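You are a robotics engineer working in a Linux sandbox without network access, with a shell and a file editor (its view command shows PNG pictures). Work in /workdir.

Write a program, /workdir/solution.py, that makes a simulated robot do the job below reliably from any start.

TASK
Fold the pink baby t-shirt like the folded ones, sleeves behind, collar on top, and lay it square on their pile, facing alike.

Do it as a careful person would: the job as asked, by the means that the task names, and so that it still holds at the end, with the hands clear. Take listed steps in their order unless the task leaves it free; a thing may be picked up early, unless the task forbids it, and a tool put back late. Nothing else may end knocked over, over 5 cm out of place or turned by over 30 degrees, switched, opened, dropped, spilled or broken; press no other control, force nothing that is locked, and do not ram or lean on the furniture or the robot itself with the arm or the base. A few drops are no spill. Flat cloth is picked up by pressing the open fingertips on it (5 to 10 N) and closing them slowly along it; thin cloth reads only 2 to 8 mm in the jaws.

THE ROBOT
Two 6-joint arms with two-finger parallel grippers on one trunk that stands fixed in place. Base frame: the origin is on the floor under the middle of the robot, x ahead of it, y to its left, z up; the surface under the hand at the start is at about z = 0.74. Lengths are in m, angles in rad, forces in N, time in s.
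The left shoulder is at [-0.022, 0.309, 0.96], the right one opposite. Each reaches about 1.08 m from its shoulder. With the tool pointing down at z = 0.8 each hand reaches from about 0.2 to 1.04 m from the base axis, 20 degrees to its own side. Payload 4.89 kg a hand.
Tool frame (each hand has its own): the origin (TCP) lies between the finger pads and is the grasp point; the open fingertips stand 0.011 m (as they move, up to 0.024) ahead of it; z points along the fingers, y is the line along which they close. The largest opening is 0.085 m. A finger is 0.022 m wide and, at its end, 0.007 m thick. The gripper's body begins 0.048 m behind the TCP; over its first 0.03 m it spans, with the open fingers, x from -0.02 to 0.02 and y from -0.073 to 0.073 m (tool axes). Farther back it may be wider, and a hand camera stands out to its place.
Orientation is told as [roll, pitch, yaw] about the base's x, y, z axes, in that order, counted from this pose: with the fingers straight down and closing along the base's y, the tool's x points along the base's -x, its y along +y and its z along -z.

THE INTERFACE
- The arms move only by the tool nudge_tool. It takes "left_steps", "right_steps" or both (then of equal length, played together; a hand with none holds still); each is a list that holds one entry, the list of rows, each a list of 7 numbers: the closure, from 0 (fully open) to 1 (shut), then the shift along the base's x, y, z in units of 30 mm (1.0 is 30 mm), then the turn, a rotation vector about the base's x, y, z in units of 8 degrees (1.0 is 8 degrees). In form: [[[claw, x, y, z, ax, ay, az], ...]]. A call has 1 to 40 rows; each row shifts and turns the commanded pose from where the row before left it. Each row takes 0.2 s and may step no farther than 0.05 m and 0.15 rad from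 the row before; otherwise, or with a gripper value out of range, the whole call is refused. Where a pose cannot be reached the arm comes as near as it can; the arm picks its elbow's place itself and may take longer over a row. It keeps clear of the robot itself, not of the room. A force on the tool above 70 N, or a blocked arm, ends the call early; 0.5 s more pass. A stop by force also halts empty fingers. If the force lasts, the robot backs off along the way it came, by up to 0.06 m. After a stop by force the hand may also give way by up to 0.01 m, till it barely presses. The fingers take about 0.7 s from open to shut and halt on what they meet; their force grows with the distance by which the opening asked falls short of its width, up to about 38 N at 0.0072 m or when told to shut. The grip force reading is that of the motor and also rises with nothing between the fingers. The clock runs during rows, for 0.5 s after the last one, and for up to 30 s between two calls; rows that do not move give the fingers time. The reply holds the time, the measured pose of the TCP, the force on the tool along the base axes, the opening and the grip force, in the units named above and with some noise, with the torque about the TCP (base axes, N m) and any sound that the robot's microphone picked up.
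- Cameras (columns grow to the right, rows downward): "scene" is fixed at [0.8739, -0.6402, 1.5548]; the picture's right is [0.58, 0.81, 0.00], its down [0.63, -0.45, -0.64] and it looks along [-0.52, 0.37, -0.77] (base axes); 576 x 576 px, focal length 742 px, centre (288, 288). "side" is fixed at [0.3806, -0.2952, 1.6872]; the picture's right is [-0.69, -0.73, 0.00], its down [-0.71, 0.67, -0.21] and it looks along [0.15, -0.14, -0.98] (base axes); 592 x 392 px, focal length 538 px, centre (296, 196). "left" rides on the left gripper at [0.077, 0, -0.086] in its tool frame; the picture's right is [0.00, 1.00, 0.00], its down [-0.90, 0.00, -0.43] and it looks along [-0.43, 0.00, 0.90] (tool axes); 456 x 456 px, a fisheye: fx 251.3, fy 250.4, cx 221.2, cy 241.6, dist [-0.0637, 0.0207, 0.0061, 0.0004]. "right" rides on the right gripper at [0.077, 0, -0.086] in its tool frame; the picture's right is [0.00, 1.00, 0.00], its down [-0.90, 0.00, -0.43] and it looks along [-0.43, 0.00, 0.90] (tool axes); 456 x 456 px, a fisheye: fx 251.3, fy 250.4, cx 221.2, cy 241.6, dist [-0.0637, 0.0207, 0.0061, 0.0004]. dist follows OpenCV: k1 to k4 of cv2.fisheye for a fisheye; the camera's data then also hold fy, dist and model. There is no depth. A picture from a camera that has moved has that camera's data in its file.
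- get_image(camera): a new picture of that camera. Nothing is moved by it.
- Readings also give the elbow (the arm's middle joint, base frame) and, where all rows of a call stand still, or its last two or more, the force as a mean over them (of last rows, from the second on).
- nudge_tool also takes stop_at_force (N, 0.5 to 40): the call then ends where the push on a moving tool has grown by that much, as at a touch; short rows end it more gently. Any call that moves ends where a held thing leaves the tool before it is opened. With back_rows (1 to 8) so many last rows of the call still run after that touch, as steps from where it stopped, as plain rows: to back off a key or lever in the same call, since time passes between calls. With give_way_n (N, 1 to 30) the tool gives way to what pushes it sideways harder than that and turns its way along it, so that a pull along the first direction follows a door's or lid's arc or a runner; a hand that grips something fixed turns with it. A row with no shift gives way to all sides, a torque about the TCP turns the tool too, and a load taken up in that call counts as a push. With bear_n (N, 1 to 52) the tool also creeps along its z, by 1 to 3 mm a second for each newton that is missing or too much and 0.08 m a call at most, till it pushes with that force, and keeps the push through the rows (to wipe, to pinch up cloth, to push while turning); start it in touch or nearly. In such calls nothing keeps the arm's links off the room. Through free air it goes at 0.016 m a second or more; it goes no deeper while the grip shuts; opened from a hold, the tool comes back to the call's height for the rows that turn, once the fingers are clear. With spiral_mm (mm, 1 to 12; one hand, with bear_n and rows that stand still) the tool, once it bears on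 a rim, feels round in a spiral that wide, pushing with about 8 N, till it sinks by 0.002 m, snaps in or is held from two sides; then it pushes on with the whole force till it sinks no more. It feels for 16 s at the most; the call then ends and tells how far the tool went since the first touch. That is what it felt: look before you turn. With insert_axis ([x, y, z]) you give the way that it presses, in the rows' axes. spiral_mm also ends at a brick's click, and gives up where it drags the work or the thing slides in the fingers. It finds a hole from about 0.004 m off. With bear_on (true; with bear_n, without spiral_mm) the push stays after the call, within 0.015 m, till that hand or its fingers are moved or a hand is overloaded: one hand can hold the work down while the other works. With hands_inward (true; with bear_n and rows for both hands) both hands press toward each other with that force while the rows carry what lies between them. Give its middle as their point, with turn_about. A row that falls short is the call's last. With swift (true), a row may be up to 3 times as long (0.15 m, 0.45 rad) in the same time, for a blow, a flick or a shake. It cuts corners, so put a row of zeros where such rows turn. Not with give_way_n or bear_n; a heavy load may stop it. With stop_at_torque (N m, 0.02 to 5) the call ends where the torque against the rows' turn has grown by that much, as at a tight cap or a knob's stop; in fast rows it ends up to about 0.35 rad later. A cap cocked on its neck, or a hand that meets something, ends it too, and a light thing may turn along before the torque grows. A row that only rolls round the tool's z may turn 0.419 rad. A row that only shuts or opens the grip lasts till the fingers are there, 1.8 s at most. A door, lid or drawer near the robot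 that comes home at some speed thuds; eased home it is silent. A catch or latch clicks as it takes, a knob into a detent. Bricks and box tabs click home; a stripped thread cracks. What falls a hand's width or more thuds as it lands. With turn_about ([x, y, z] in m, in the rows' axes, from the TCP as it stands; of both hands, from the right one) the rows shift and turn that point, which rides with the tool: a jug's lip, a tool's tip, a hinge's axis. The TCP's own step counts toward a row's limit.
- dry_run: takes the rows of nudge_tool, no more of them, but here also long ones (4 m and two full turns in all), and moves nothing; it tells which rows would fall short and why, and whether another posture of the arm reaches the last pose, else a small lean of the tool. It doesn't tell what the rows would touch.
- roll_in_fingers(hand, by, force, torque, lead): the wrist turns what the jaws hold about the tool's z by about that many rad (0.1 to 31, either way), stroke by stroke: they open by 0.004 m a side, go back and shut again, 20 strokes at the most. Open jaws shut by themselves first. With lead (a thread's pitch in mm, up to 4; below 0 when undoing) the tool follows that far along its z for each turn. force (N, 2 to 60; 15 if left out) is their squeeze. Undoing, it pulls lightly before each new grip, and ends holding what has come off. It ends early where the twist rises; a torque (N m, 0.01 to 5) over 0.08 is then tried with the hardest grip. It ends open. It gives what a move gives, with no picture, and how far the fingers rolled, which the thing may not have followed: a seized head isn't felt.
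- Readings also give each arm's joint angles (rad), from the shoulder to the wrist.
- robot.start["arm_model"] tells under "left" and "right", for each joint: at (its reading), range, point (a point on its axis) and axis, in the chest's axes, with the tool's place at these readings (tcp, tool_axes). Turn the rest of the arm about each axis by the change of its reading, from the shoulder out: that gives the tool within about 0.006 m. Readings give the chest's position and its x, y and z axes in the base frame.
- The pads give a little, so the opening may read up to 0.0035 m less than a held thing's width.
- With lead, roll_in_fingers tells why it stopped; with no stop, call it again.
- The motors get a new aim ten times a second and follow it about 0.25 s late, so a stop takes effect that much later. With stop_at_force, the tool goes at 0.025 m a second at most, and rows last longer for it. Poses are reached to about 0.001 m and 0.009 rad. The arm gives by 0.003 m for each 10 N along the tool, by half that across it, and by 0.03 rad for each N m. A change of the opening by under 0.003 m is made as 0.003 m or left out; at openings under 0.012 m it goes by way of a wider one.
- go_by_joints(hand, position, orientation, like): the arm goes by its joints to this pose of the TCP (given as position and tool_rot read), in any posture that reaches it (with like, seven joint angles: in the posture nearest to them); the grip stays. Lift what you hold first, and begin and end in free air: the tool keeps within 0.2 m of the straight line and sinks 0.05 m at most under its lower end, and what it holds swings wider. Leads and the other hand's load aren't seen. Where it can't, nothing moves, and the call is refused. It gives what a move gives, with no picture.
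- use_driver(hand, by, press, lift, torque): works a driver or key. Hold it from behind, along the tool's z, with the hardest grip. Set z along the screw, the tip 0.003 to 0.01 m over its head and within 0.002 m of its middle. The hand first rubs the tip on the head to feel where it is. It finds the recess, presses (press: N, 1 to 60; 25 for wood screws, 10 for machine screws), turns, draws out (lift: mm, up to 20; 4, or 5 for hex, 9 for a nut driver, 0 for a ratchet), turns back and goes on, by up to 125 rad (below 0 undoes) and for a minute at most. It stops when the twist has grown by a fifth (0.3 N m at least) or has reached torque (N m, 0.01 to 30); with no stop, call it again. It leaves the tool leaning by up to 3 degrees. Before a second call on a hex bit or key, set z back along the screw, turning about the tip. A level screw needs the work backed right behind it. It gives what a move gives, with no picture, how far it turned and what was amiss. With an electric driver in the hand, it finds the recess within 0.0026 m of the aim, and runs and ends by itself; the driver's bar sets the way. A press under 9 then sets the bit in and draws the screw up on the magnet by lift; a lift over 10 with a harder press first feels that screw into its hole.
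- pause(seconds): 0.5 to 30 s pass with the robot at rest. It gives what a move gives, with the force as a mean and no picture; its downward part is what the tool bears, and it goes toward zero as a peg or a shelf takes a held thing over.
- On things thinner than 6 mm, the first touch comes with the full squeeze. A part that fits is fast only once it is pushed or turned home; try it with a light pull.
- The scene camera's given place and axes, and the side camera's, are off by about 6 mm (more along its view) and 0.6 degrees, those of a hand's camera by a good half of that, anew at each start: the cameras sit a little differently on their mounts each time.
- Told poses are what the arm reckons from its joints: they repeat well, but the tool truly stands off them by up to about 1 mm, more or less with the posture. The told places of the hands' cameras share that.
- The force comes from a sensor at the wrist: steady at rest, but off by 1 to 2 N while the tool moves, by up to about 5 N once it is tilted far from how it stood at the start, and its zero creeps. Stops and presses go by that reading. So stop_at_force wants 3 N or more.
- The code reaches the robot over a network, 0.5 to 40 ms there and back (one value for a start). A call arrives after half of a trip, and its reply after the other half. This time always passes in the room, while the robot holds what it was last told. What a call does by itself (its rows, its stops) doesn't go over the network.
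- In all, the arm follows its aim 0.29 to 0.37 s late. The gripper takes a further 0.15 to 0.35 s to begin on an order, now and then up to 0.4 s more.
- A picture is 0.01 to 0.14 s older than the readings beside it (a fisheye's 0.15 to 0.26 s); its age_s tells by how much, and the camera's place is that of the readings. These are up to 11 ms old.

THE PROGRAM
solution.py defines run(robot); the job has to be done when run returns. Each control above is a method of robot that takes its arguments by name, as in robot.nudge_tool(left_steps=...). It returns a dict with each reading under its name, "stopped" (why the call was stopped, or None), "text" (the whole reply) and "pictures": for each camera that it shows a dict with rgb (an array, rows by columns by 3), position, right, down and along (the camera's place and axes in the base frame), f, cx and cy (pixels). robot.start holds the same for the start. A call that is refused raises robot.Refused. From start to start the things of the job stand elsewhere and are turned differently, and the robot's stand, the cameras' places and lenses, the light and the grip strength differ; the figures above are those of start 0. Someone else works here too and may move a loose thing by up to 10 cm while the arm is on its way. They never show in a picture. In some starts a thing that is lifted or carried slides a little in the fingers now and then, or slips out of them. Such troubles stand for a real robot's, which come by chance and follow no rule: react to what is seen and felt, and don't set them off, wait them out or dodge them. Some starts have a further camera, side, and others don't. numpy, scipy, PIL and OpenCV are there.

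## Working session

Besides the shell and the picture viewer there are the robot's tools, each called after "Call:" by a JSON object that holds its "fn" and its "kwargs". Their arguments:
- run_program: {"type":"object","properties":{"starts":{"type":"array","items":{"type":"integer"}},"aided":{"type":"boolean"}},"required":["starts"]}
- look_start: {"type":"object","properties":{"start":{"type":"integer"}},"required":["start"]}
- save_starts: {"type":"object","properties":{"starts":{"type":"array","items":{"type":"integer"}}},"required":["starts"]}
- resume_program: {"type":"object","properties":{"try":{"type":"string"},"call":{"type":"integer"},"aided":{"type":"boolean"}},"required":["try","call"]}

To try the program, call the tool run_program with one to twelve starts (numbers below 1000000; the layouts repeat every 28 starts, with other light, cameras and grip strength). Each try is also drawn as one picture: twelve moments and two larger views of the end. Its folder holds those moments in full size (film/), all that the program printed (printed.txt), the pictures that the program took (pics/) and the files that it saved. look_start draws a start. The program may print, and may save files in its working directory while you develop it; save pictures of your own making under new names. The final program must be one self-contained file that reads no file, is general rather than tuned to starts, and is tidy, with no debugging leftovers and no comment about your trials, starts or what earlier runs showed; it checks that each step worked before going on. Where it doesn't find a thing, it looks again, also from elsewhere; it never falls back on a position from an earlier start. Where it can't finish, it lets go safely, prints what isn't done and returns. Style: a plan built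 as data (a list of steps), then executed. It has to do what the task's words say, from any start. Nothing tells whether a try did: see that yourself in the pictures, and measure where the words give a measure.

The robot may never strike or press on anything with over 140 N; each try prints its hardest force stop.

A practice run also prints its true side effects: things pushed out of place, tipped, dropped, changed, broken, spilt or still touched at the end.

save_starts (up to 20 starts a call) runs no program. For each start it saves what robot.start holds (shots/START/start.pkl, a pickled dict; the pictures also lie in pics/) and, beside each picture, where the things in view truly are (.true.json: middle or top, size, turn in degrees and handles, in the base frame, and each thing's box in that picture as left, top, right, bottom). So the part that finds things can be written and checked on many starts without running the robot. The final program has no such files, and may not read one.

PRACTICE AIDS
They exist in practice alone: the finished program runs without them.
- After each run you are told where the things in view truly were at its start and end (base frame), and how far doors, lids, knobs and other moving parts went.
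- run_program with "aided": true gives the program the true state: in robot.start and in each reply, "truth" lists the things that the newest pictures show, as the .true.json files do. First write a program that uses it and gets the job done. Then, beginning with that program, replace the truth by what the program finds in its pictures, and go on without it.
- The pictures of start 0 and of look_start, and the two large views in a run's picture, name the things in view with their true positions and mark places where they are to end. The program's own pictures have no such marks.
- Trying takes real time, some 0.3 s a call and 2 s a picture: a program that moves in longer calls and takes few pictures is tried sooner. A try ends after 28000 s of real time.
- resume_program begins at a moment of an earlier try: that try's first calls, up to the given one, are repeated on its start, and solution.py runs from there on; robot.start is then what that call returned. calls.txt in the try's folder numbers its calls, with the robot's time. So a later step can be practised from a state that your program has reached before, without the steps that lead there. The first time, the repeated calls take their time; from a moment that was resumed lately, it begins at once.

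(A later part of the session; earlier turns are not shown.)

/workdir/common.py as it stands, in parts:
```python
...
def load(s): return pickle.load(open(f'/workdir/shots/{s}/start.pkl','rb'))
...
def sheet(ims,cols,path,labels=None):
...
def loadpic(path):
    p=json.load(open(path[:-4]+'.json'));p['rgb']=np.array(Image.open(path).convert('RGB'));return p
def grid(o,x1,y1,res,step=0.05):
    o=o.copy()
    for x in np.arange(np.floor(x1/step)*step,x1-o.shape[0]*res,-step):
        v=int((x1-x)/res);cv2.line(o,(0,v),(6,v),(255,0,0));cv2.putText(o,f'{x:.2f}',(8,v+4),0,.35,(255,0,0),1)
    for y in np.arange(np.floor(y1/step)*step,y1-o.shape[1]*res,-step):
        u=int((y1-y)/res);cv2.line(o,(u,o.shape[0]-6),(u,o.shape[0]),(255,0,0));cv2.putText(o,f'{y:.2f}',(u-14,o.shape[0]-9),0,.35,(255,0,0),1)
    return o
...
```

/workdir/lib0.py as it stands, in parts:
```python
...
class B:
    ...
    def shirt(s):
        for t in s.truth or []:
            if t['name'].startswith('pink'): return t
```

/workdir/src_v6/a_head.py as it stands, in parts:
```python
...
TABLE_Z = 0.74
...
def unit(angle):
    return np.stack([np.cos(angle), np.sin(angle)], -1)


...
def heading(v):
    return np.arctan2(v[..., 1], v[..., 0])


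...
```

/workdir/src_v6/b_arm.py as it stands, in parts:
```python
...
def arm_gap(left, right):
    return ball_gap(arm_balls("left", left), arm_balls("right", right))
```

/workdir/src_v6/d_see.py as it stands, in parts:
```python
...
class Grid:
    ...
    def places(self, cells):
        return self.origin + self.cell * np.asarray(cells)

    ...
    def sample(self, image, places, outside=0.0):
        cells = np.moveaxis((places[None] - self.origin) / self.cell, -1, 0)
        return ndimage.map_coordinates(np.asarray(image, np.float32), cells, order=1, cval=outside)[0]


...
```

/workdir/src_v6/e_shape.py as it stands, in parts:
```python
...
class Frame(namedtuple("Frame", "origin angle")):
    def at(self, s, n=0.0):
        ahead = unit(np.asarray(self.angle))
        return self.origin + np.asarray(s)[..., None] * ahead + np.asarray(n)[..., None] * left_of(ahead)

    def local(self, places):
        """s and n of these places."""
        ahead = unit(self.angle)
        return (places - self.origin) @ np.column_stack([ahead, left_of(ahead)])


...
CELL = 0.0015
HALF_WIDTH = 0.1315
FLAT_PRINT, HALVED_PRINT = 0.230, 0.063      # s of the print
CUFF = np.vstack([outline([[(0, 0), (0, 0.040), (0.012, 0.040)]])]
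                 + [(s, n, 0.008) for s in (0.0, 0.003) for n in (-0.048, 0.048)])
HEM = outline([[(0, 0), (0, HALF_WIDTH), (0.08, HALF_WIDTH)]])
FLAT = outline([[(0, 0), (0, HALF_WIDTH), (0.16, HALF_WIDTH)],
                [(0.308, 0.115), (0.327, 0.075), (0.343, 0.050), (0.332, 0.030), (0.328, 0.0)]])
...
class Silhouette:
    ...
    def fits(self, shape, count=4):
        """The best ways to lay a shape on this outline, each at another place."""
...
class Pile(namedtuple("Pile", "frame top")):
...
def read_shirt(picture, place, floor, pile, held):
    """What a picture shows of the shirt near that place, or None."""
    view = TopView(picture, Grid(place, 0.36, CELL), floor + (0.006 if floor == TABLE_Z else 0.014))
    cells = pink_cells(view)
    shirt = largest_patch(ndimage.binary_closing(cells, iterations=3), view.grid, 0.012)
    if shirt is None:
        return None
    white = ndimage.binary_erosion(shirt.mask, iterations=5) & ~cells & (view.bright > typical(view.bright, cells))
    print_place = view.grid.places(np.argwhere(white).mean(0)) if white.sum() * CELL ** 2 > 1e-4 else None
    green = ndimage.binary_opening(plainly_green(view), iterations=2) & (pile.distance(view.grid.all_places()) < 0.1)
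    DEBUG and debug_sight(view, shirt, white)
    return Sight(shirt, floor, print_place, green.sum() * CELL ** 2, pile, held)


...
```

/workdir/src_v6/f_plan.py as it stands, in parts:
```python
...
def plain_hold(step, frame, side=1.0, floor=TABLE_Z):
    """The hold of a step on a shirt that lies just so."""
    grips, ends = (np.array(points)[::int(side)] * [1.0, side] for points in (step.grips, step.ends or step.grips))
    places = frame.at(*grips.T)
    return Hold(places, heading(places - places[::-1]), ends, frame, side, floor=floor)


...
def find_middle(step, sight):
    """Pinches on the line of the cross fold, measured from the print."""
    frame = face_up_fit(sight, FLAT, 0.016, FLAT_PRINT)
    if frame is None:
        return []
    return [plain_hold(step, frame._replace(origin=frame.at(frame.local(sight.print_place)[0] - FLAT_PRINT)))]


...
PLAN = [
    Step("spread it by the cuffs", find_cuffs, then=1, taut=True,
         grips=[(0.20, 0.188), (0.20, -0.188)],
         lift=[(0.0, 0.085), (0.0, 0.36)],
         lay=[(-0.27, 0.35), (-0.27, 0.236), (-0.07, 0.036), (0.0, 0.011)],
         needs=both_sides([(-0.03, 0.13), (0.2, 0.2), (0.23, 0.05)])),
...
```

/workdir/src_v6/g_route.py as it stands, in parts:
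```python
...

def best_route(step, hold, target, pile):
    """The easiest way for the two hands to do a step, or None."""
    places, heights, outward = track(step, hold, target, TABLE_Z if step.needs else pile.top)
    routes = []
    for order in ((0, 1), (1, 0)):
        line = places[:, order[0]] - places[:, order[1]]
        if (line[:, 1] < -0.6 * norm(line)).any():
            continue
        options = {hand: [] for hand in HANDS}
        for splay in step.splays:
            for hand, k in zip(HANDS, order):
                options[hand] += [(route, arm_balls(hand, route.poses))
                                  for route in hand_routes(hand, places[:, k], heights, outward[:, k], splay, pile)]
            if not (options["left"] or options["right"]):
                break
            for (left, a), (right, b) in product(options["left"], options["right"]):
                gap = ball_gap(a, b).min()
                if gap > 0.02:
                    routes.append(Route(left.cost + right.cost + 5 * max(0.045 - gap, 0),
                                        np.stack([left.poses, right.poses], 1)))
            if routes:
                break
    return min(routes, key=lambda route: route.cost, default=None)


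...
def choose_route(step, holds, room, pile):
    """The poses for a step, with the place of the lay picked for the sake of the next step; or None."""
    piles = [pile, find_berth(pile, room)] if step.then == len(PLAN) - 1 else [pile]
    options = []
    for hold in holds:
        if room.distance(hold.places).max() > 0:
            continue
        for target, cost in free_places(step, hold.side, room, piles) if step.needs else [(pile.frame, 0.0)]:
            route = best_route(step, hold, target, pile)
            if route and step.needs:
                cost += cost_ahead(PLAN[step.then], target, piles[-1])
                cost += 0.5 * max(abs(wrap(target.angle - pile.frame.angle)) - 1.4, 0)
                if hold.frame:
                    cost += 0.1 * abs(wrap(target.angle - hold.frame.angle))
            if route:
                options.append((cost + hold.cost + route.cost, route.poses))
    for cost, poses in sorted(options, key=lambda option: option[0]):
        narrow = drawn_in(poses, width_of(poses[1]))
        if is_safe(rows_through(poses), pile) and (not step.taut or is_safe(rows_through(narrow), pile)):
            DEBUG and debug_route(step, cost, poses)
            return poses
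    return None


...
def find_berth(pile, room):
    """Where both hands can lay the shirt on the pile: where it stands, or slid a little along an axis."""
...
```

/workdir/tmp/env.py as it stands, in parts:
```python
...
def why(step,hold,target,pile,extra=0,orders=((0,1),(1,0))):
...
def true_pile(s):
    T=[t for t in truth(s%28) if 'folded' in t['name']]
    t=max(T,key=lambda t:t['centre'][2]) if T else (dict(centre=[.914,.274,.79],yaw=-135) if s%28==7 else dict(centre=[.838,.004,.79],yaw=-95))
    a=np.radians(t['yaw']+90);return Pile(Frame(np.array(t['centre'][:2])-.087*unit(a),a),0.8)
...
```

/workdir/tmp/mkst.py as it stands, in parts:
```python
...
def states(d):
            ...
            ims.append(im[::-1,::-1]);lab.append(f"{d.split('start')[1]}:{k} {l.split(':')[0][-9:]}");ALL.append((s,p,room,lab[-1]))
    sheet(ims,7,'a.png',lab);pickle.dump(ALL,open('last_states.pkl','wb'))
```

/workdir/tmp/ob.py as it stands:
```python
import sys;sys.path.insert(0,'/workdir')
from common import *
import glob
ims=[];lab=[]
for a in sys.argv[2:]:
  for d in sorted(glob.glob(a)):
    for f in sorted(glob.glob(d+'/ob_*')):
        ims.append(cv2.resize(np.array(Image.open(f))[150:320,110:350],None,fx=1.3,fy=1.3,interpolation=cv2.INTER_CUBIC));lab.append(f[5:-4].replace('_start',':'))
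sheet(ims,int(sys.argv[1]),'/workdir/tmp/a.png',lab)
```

View /workdir/tmp/a1.png

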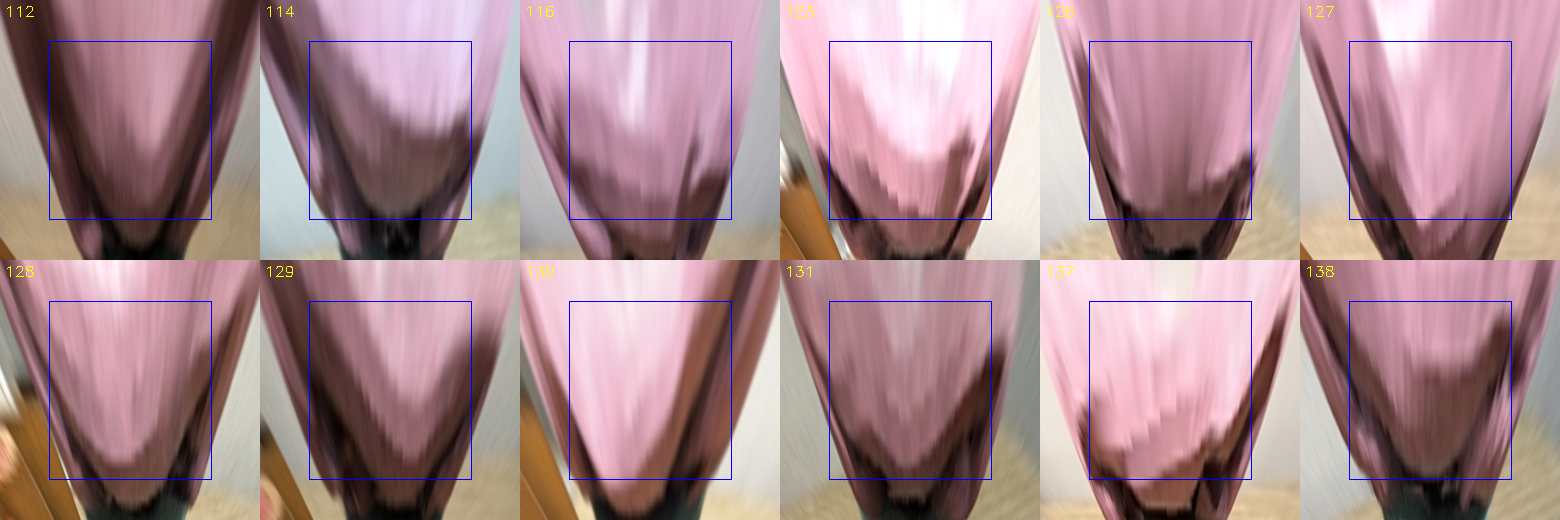

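View /workdir/tmp/a.png

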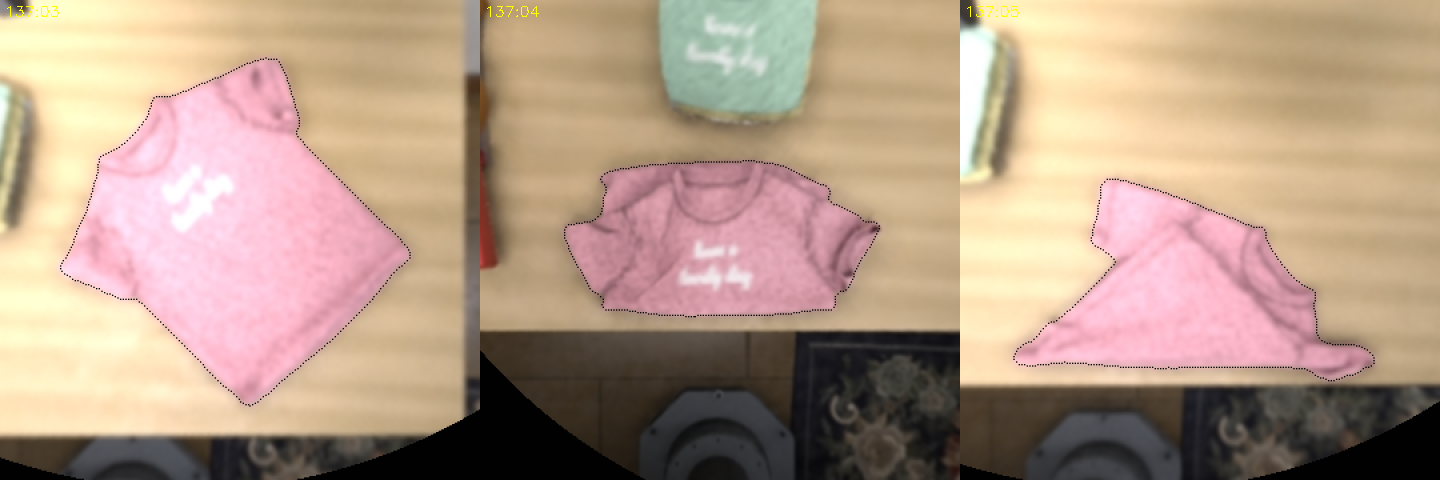

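```bash
cd /workdir; cat ends.py; cd tmp; cat p6.py | head -40; cat > q3.py <<'E'
from env import *
base.debug_sight=lambda *a:None
o=pickle.load(open('last_states.pkl','rb'))
s,p,room,name=o[3]
pile=Pile(Frame(np.array([0.8348,0.0014])-.087*unit(np.radians(-4.1)),np.radians(-4.1)),0.7999)
st=PLAN[3]
for h in st.find(st,s):
    print(h.places,h.side,best_route(st,h,pile.frame,pile) is not None)
    why(st,h,pile.frame,pile)
print(find_berth(pile,room).centre)
E
python q3.py
```

```text
import sys,glob,re,os
from common import *
from base import *
ds=[d for run in eval('['+sys.argv[1]+']') for d in sorted(glob.glob(f'runs/{run:03d}_start*'),key=lambda d:int(d.split('start')[1]))]
ims=[];lab=[];sc=[]
for d in ds:
    s=int(d.split('start')[1])
    T=[t for t in truth(s%28) if 'folded' in t['name']]
    t=max(T,key=lambda t:t['centre'][2]) if T else (dict(centre=[.914,.274,.79],yaw=-135) if s%28==7 else dict(centre=[.838,.004,.79],yaw=-95))
    F=Frame(np.array(t['centre'][:2]),np.radians(t['yaw']+90))
    p=loadpic(sorted(glob.glob(d+'/pics/*_left.png')+glob.glob(d+'/pics/*_right.png'))[-1])
    ss,nn=np.meshgrid(np.arange(.13,-.13,-.001),np.arange(.13,-.13,-.001),indexing='ij')
    P=F.at(ss,nn);uv=project(p,np.dstack([P,np.full(ss.shape,.81)]))
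    im=cv2.remap(p['rgb'],uv,None,cv2.INTER_CUBIC)
    cv2.rectangle(im,(130-81,130-89),(130+81,130+89),(0,0,255),1)
    v=TopView(p,Grid(F.origin,.25,.001),.81);S=largest_patch(pink_cells(v),v.grid,.01)
    if S:
        m=S.distance(P)<0
        if m.any():
            w=lambda a:(lambda x:(int(1000*x.min()),int(1000*x.max())) if len(x) else None)(nn[(abs(ss-a)<.0006)&m])
            print(s,'s',int(1000*ss[m].min()),int(1000*ss[m].max()),'n',int(1000*nn[m].min()),int(1000*nn[m].max()),'n@-.07',w(-.07),'@0',w(0),'@.04',w(.04))
    ims.append(im);lab.append(s)
sheet(ims,6,'tmp/a.png',lab)
from env import *
import re
base.debug_sight=lambda *a:None
def scene(d):
    log=open(d+'/log.txt').read()
    cs=[np.array(list(map(float,m.split()))) for m in re.findall(r'SIGHT \d+ centre \[([^\]]*)\]',log)]
    pics=[loadpic(f) for f in sorted(glob.glob(d+'/pics/*.png')) if 'scene' not in f and 'side' not in f and '000_' not in f]
    high=[p for p in pics if p['position'][2]>1.175]
    pile=true_pile(int(d.split('start')[1]))
    room=free_room(pics[:2]+high[:1],pile)
    return pile,room,[read_shirt(p,c,TABLE_Z,pile,[]) for c,p in zip(cs,high)],pics
if __name__=='__main__':
  for d in sorted(glob.glob('../runs/'+sys.argv[1])):
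    pile,room,S,pics=scene(d)
    t=time.time();berth=find_berth(pile,room);print('==',d[8:],'berth shift',berth.centre-pile.centre,'%.1fs'%(time.time()-t))
    for k,s in enumerate(S[:3]):
        t=time.time()
        step=[st for st in PLAN[::-1]+REMEDIES if st.find(st,s)][0]
        if step is not PLAN[k]: print('  OTHER STEP',k,step.name)
        r=choose_route(step,step.find(step,s),room,pile,berth)
        if r is None: print('  NO ROUTE',step.name)
        if time.time()-t>5: print('  slow %.0f'%(time.time()-t))
    if len(S)>3: print('  side holds',len(find_side(PLAN[3],S[3])))
    s=read_shirt(pics[-1],pile.centre,pile.top,pile,[])
    if s and pile.distance(s.shirt.centre)==0: print('  ',faults_of(s))
[[0.562 0.095]
 [0.683 0.095]] 1.0 False
left spare [228 220 234 172 144 109  67  79  57  37  79 143 159 148] roll 0.2 0.6 gnd [ 79  14  59 157 157 157 157 157 157 157 127  44  25  89] lean [11 11 11 11 11 11 11 11 11 11 11 11 11 11]
left spare [228 220 234 172 144 109  67  79  57  37  79 143 159 148] roll -2.9 -2.6 gnd [ 79  14  59 157 157 157 157 157 157 157 127  44  25  89] lean [11 11 11 11 11 11 11 11 11 11 11 11 11 11]
right spare [57 66 69 38 31 25 12 12 17 35 22 20 19 19] roll 2.7 2.9 gnd [ 74   9  54 157 157 157 157 157 157 154 127  44  29  88] lean [11 11 11 11  7 19 33 28 14  9 10 14 17 19]
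right spare [57 66 69 38 31 25 12 12 17 35 22 20 19 19] roll -0.5 -0.3 gnd [ 79  14  59 157 157 157 157 157 157 154 127  44  29  88] lean [11 11 11 11  7 19 33 28 14  9 10 14 17 19]
gap [ 36  36  34  20   3   1  -5   2 -15 -43 -18   0   0   2]
gap [ 13  13  13  13   0  -8 -15 -16 -15 -43 -18  -8 -10  -8]
gap [ 13  13  13  13  -9 -15 -13 -16 -29 -43 -23 -14 -14 -15]
gap [-42 -42 -42 -42 -32 -15 -15 -16 -21 -43 -26 -13 -14 -15]
left spare [156 165 153  24  27  27  21  32  23  12  19  13  12  24] roll -3.0 -2.7 gnd [ 74   9  54 157 157 157 157 157 157 152 126  44  27  89] lean [11 11 11  8  7 13 22 22 23 23 18  7  5  8]
left spare [156 165 153  24  27  27  21  32  23  12  19  13  12  24] roll 0.2 0.4 gnd [ 79  14  59 157 157 157 157 157 157 152 126  44  27  89] lean [11 11 11  8  7 13 22 22 23 23 18  7  5  8]
right spare [229 236 243 217 142  65  33  12 108 161 137 101  85  70] roll -0.7 -0.3 gnd [ 79  14  59 157 157 157 157 157 157 157 127  44  25  89] lean [11 11 11 11 11 11 19 11 11 11 11 11 11 11]
right spare [229 236 243 217 142  65  33  12 108 161 137 101  85  70] roll 2.5 2.8 gnd [ 79  14  59 157 157 157 157 157 157 157 127  44  25  89] lean [11 11 11 11 11 11 19 11 11 11 11 11 11 11]
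gap [ 14  14  15  19  -5 -14  -4 -23   8  17   3 -31 -37 -36]
gap [ 13  13  13   4 -11 -20 -14 -32 -11  -3 -13 -31 -37 -36]
gap [ 13  13  13  10  -5 -14  -5 -23 -19 -17 -14 -31 -37 -36]
gap [-42 -42 -42 -47 -33 -19 -12 -32 -19 -17 -14 -31 -37 -36]
[[ 0.682 -0.055]
 [ 0.561 -0.055]] -1.0 False
left spare [81 89 92 54 19 32 15 13 29 17 33 18 20 20] roll -3.0 -2.7 gnd [ 74   9  54 157 157 157 157 157 157 154 127  44  28  88] lean [11 11 11 11  5 18 32 27 17  8 13 13 16 18]
left spare [81 89 92 54 19 32 15 13 29 17 33 18 20 20] roll 0.1 0.4 gnd [ 79  14  59 157 157 157 157 157 157 154 127  44  28  88] lean [11 11 11 11  5 18 32 27 17  8 13 13 16 18]
right spare [253 245 259 146 128 101  67  77  40  33  61 137 158 148] roll -0.6 -0.4 gnd [ 79  14  59 157 157 157 157 157 157 157 127  44  25  89] lean [11 11 11 11 11 11 11 11 11 15 11 11 11 11]
right spare [253 245 259 146 128 101  67  77  40  33  61 137 158 148] roll 2.5 2.8 gnd [ 79  14  59 157 157 157 157 157 157 157 127  44  25  89] lean [11 11 11 11 11 11 11 11 11 15 11 11 11 11]
gap [ 31  31  29  15  -8  -5 -13  -9 -44 -54 -38 -10  -8  -6]
gap [ 13  13  13  13  -8 -21 -23 -26 -44 -54 -38 -19 -20 -22]
gap [ 13  13  13  13  -8 -11 -13 -15 -44 -54 -38 -11 -13 -11]
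gap [-42 -42 -42 -42 -42 -21 -23 -26 -44 -54 -38 -17 -20 -22]
left spare [260 267 274 238 162  85  29  29 109 152 138 116 103  89] roll 0.1 0.6 gnd [ 79  14  59 157 157 157 157 157 157 157 127  44  25  89] lean [11 11 11 11 11 11 15 11 11 11 11 11 11 11]
left spare [260 267 274 238 162  85  29  29 109 152 138 116 103  89] roll -3.0 -2.5 gnd [ 79  14  59 157 157 157 157 157 157 157 127  44  25  89] lean [11 11 11 11 11 11 15 11 11 11 11 11 11 11]
right spare [139 148 135  27  21  31  12  22  25  27  19  22  25  14] roll 2.7 2.9 gnd [ 74   9  54 157 157 157 157 157 157 151 126  44  28  89] lean [11 11 11  7  7 14 18 18 24 29 19  9  6  6]
right spare [139 148 135  27  21  31  12  22  25  27  19  22  25  14] roll -0.5 -0.3 gnd [ 79  14  59 157 157 157 157 157 157 151 126  44  28  89] lean [11 11 11  7  7 14 18 18 24 29 19  9  6  6]
gap [ 19  19  20  21  10  -1   5  -5  18  18  12  -2 -10 -11]
gap [ 13  13  13   6   0  -9  -4 -11 -16 -12 -12  -5 -10 -11]
gap [ 13  13  13  -1  -8 -15 -14 -21  -3  -2  -6 -14 -10 -12]
gap [-42 -42 -42 -41 -32 -14 -11 -21 -16 -12 -12 -26 -34 -33]
[0.835 0.001]
```

```bash
cd /workdir; python - <<'E'
p='src/g_route.py';s=open(p).read()
s=s.replace('''def best_route(step, hold, target, pile):
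    """The easiest way for the two hands to do a step, or None."""''','''def best_route(step, hold, target, pile, least_gap=0.02):
    """The easiest way for the two hands to do a step with that gap between the arms, or None."""''')
s=s.replace("if gap > 0.02:","if gap > least_gap:")
s=s.replace('''            route = best_route(step, hold, target, pile)
            if route and step.needs:''','''            route = best_route(step, hold, target, pile)
            if route is None and not step.needs:
                route = best_route(step, hold, target, pile, least_gap=0.01)
            if route and step.needs:''')
open(p,'w').write(s)
s=open('ends.py').read()
s=s.replace("p=loadpic(sorted(glob.glob(d+'/pics/*_left.png')+glob.glob(d+'/pics/*_right.png'))[-1])","p=[q for q in map(loadpic,sorted(glob.glob(d+'/pics/*_left.png')+glob.glob(d+'/pics/*_right.png'))[-3:]) if q['position'][2]>1.1][-1]")
open('ends.py','w').write(s)
E
./mk.sh; python ends.py 44; cd tmp; cat > q3.py <<'E'
from env import *
base.debug_sight=lambda *a:None
o=pickle.load(open('last_states.pkl','rb'))
s,p,room,name=o[3]
pile=Pile(Frame(np.array([0.8348,0.0014])-.087*unit(np.radians(-4.1)),np.radians(-4.1)),0.7999)
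st=PLAN[3]
for h in st.find(st,s):
    print(h.side,[(g,best_route(st,h,pile.frame,pile,g) is not None) for g in (0,.005,.01,.015,.018,.02)])
choose_route(st,st.find(st,s),room,pile)
E
python q3.py
```

```text
112 s -85 97 n -89 73 n@-.07 (-78, 69) @0 (-88, 71) @.04 (-89, 73)
114 s -87 92 n -80 81 n@-.07 (-76, 75) @0 (-80, 81) @.04 (-78, 80)
116 s -95 95 n -81 90 n@-.07 (-77, 89) @0 (-79, 90) @.04 (-79, 89)
123 s -93 87 n -85 83 n@-.07 (-79, 82) @0 (-83, 77) @.04 (-81, 72)
126 s -90 92 n -86 74 n@-.07 (-83, 69) @0 (-78, 74) @.04 (-79, 72)
127 s -95 90 n -93 74 n@-.07 (-90, 71) @0 (-87, 74) @.04 (-84, 72)
128 s -87 100 n -89 76 n@-.07 (-84, 69) @0 (-89, 75) @.04 (-87, 75)
129 s -96 91 n -83 83 n@-.07 (-80, 81) @0 (-81, 81) @.04 (-79, 80)
130 s -98 83 n -89 84 n@-.07 (-80, 78) @0 (-88, 81) @.04 (-88, 75)
131 s -92 93 n -93 72 n@-.07 (-88, 64) @0 (-92, 70) @.04 (-93, 70)
137 s -93 91 n -86 89 n@-.07 (-80, 88) @0 (-84, 85) @.04 (-84, 84)
138 s -90 92 n -84 84 n@-.07 (-77, 81) @0 (-84, 83) @.04 (-82, 81)
1.0 [(0, True), (0.005, True), (0.01, False), (0.015, False), (0.018, False), (0.02, False)]
-1.0 [(0, True), (0.005, True), (0.01, True), (0.015, False), (0.018, False), (0.02, False)]
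ROUTE fold the sleeves behind, onto the pile: cost 1.35 pinch [[0.561, -0.055], [0.682, -0.055]] end [[0.77, -0.054], [0.89, -0.063]] lean pinch [29. 11.] max [29. 29.] end [29.  7.] gap 0.014
```

View /workdir/tmp/a.png

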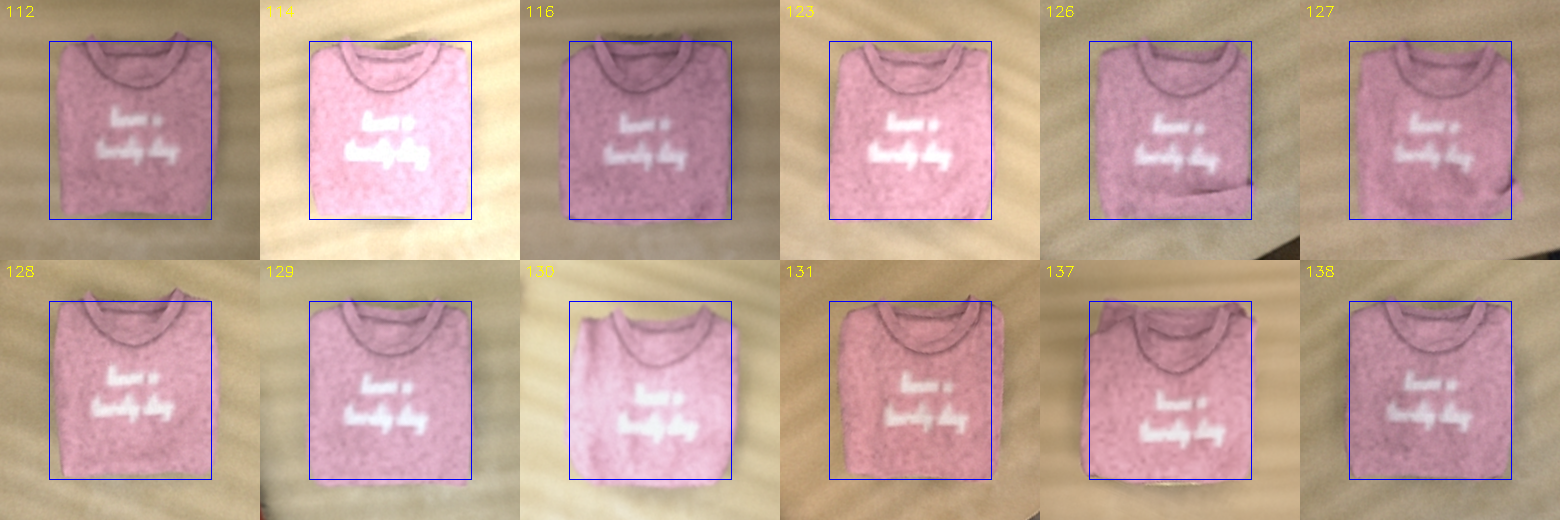

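```bash
cd /workdir/tmp; cat > q4.py <<'E'
from p6 import *
import mkst
ims=[];lab=[];R=[]
for a in sys.argv[1:]:
  for d in sorted(glob.glob('../runs/'+a)):
    pile=true_pile(int(d.split('start')[1]))
    log=open(d+'/log.txt').read()
    pics=[loadpic(f) for f in sorted(glob.glob(d+'/pics/*.png')) if 'scene' not in f and 'side' not in f and '000_' not in f]
    high=[p for p in pics if p['position'][2]>1.175]
    for p in high:
        c=np.array(p['position'][:2])
        W=[]
        base.debug_sight=lambda v,s,w:W.extend([v,s,w])
        s=read_shirt(p,c,TABLE_Z,pile,np.zeros((2,2)))
        if s is None or s.shirt.area<0.08 or s.print_place is None: continue
        f=s.shirt.fits(FLAT)[0]
        if f.misfit>0.016: continue
        F=f.frame;v,_,w=W
        ss,nn=np.meshgrid(np.arange(.37,.1,-.0012),np.arange(.135,-.135,-.0012),indexing='ij');P=F.at(ss,nn)
        im=np.dstack([v.grid.sample(v.rgb[...,k],P) for k in range(3)]).clip(0,255).astype('u1')
        m=v.grid.sample(w,P)>.5;im[m&~ndimage.binary_erosion(m)]=(0,0,255)
        l=F.local(s.print_place);cv2.circle(im,(int((.135-l[1])/.0012),int((.37-l[0])/.0012)),3,(255,0,0),-1)
        top=F.local(s.shirt.rim)[:,0].max()
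        ims.append(im);lab.append('%s s%.0f top-%.0f w%.0f'%(d.split('start')[1],1000*l[0],1000*(top-l[0]),w.sum()*CELL**2*1e4));R.append((p,c,pile,lab[-1]))
sheet(ims,7,'a.png',lab);pickle.dump(R,open('flat_pics.pkl','wb'))
E
python q4.py '044_*' '038_*' '039_*'
```

```text
(no output)
```

View /workdir/tmp/a.png

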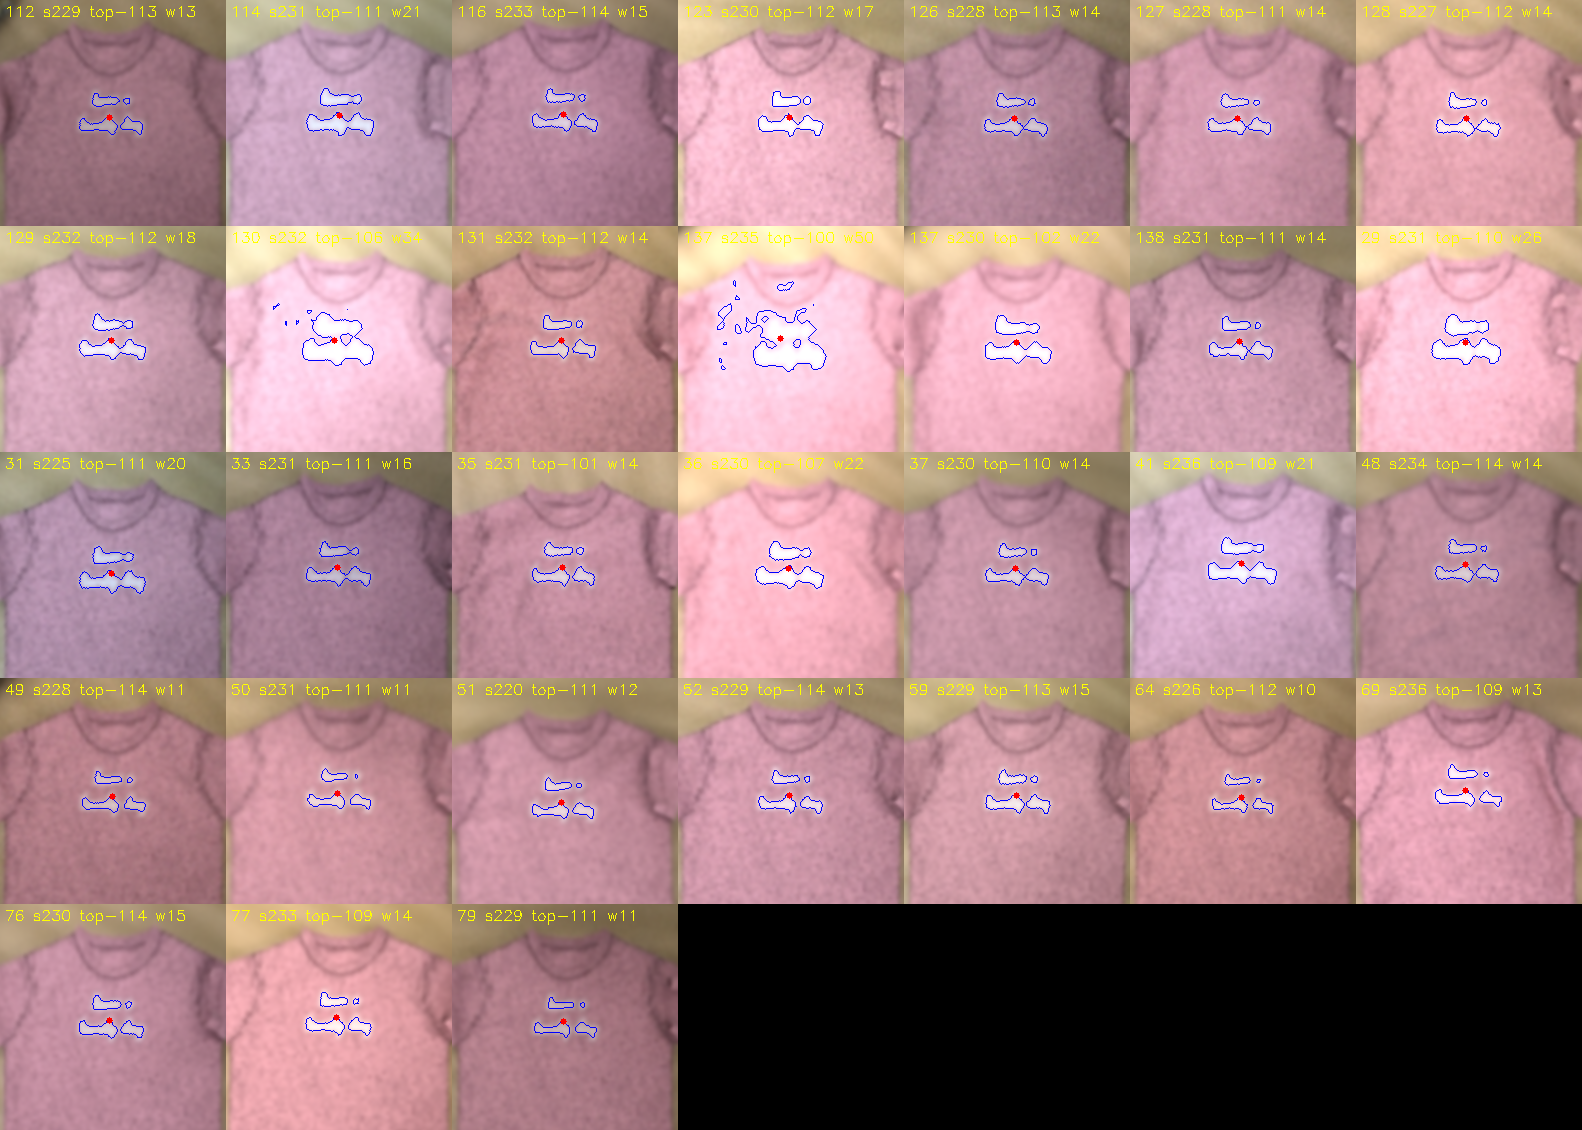

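```bash
cd /workdir; python - <<'E'
p='src/e_shape.py';s=open(p).read()
s=s.replace('''    print_place = view.grid.places(np.argwhere(white).mean(0)) if white.sum() * CELL ** 2 > 1e-4 else None
''','''    palest = np.argwhere(white)[np.argsort(view.red[white])[:PRINT_CELLS]]
    print_place = view.grid.places(palest.mean(0)) if len(palest) > 0.08 * PRINT_CELLS else None
''')
s=s.replace('''FLAT_PRINT, HALVED_PRINT = 0.230, 0.063      # s of the print
''','''FLAT_PRINT, HALVED_PRINT = 0.230, 0.063      # s of the print
PRINT_CELLS = 550                            # its area
''')
open(p,'w').write(s)
E
./mk.sh; cd tmp; python - <<'E'
from env import *
base.debug_sight=lambda *a:None
for p,c,pile,lab in pickle.load(open('flat_pics.pkl','rb')):
    s=read_shirt(p,c,TABLE_Z,pile,np.zeros((2,2)));F=s.shirt.fits(FLAT)[0].frame
    print(lab,(1000*F.local(s.print_place)).round())
E
cd ..; python tmp/ob.py 4 'runs/044_*'
```

```text
112 s229 top-113 w13 [229.   4.]
114 s231 top-111 w21 [230.   0.]
116 s233 top-114 w15 [233.   1.]
123 s230 top-112 w17 [229.   2.]
126 s228 top-113 w14 [227.   2.]
127 s228 top-111 w14 [228.   6.]
128 s227 top-112 w14 [227.   3.]
129 s232 top-112 w18 [231.   3.]
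130 s232 top-106 w34 [228.   3.]
131 s232 top-112 w14 [232.   4.]
137 s235 top-100 w50 [224.   4.]
137 s230 top-102 w22 [229.   2.]
138 s231 top-111 w14 [231.   4.]
29 s231 top-110 w26 [229.   5.]
31 s225 top-111 w20 [223.   2.]
33 s231 top-111 w16 [231.   2.]
35 s231 top-101 w14 [231.   3.]
36 s230 top-107 w22 [229.   4.]
37 s230 top-110 w14 [230.   1.]
41 s236 top-109 w21 [235.   3.]
48 s234 top-114 w14 [234.   4.]
49 s228 top-114 w11 [228.   1.]
50 s231 top-111 w11 [231.   2.]
51 s220 top-111 w12 [220.   3.]
52 s229 top-114 w13 [229.   2.]
59 s229 top-113 w15 [229.   1.]
64 s226 top-112 w10 [226.   2.]
69 s236 top-109 w13 [235.   4.]
76 s230 top-114 w15 [229.   4.]
77 s233 top-109 w14 [233.   2.]
79 s229 top-111 w11 [229.   1.]
```

View /workdir/tmp/a.png

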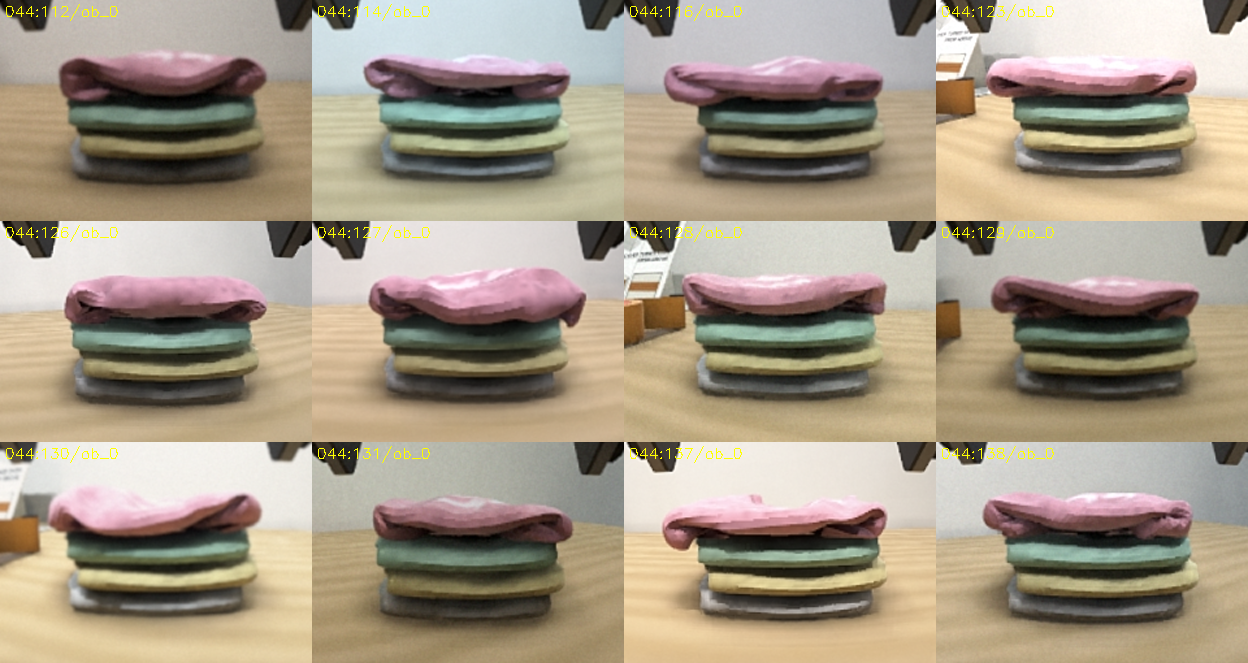

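```bash
cd /workdir/tmp; nproc; cat > q5.py <<'E'
from p6 import *
import mkst,multiprocessing as mp
base.debug_route=lambda *a:None
def one(d):
    rng=np.random.default_rng(1)
    S=[x for x in mkst.states(d) if x[0] is not None and 'lower half' in x[3]]
    if not S: return d,None
    s,p,room,l=S[0];pile0=s.pile;out=[]
    def jig(f,a,b,mid): 
        ang=f.angle+rng.normal()*b;c=f.at(mid)+rng.normal(size=2)*a;return Frame(c-mid*unit(ang),ang)
    for k in range(4):
        pile=Pile(jig(pile0.frame,.004,.012,.087),.8)
        H=find_middle(PLAN[2],s)
        if not H: return d,'nohold'
        poses=choose_route(PLAN[2],H,room,pile)
        if poses is None: out.append('noM');continue
        e=poses[-2,:,:2];line=e[0]-e[1];a=heading(line)-np.pi/2
        dr=e.mean(0)-poses[-4,:,:2].mean(0)
        if unit(a)@dr>0: a+=np.pi
        fr=Frame(e.mean(0)-.015*unit(a),a);t=''
        for j in range(4):
            p2=Pile(jig(pile.frame,.004,.015,.087),.8);b=find_berth(p2,room)
            if b is not p2: b=Pile(jig(b.frame,.006,.06,.087),.8)
            f2=jig(fr,.006,.04,.08)
            r=choose_route(PLAN[3],[plain_hold(PLAN[3],f2,sd) for sd in (1.,-1.)],room,b)
            t+='X' if r is None else ('m' if arm_gap(r[:,0],r[:,1]).min()<.02 else '.')
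            if b is not p2: t+='b'
        out.append(t)
    return d,out
if __name__=='__main__':
    ds={}
    for run in ('038','039','043','044'):
        for d in sorted(glob.glob(f'../runs/{run}_*')): 
            if 'lower half' in open(d+'/log.txt').read() and not d.endswith('130'): ds[int(d.split('start')[1])%28]=d
    if len(sys.argv)>1: ds={k:ds[k] for k in eval(sys.argv[1])}
    with mp.Pool(4) as P:
        for d,o in P.imap(one,[ds[k] for k in sorted(ds)]): print(int(d.split('start')[1])%28,d[8:],o,flush=True)
E
OMP_NUM_THREADS=1 timeout 570 python q5.py
```

```text
2
0 044_start112 ['mmmm', '...m', 'mmm.', '.m..']
1 043_start57 ['....', '....', '....', '....']
2 044_start114 ['....', '....', '....', '....']
3 039_start59 ['....', '....', '....', '....']
4 044_start116 ['....', 'm...', '....', '....']
5 038_start33 ['....', '....', '..m.', '....']
6 043_start6 ['....', '....', '....', '....']
7 038_start35 ['.b.b.b.b', '.b.b.b.b', '.b.b.b.b', '.b.b.b.b']
8 039_start64 ['....', '....', '....', '....']
9 043_start65 ['....', '....', '....', '....']
10 043_start10 ['....', '....', '....', '....']
11 044_start123 ['....', '....', '....', '....']
12 043_start12 ['....', '....', '....', '....']
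13 043_start97 ['....', '....', '..m.', '....']
14 044_start126 ['....', '....', '....', '....']
15 044_start127 ['....', 'mmm.', '....', '....']
16 044_start128 ['....', '....', '....', '....']
17 044_start129 ['....', '....', '....', '....']
19 044_start131 ['....', '....', '....', '....']
20 039_start76 ['.b.b.b.b', '.b.b.b.b', '.b.b.b.b', '.b.b.b.b']
21 039_start77 ['....', '....', '....', '....']
22 043_start78 ['.b.b.b.b', '.b.b.b.b', '.b.b.b.b', '.b.b.b.b']
23 043_start79 ['.b.b.b.b', '.b.b.b.b', 'XbXbXb.b', '.b.b.b.b']
24 043_start80 ['....', '....', '....', '....']
25 044_start137 ['....', 'm.mm', '....', '....']
26 044_start138 ['....', '....', '....', '....']
```

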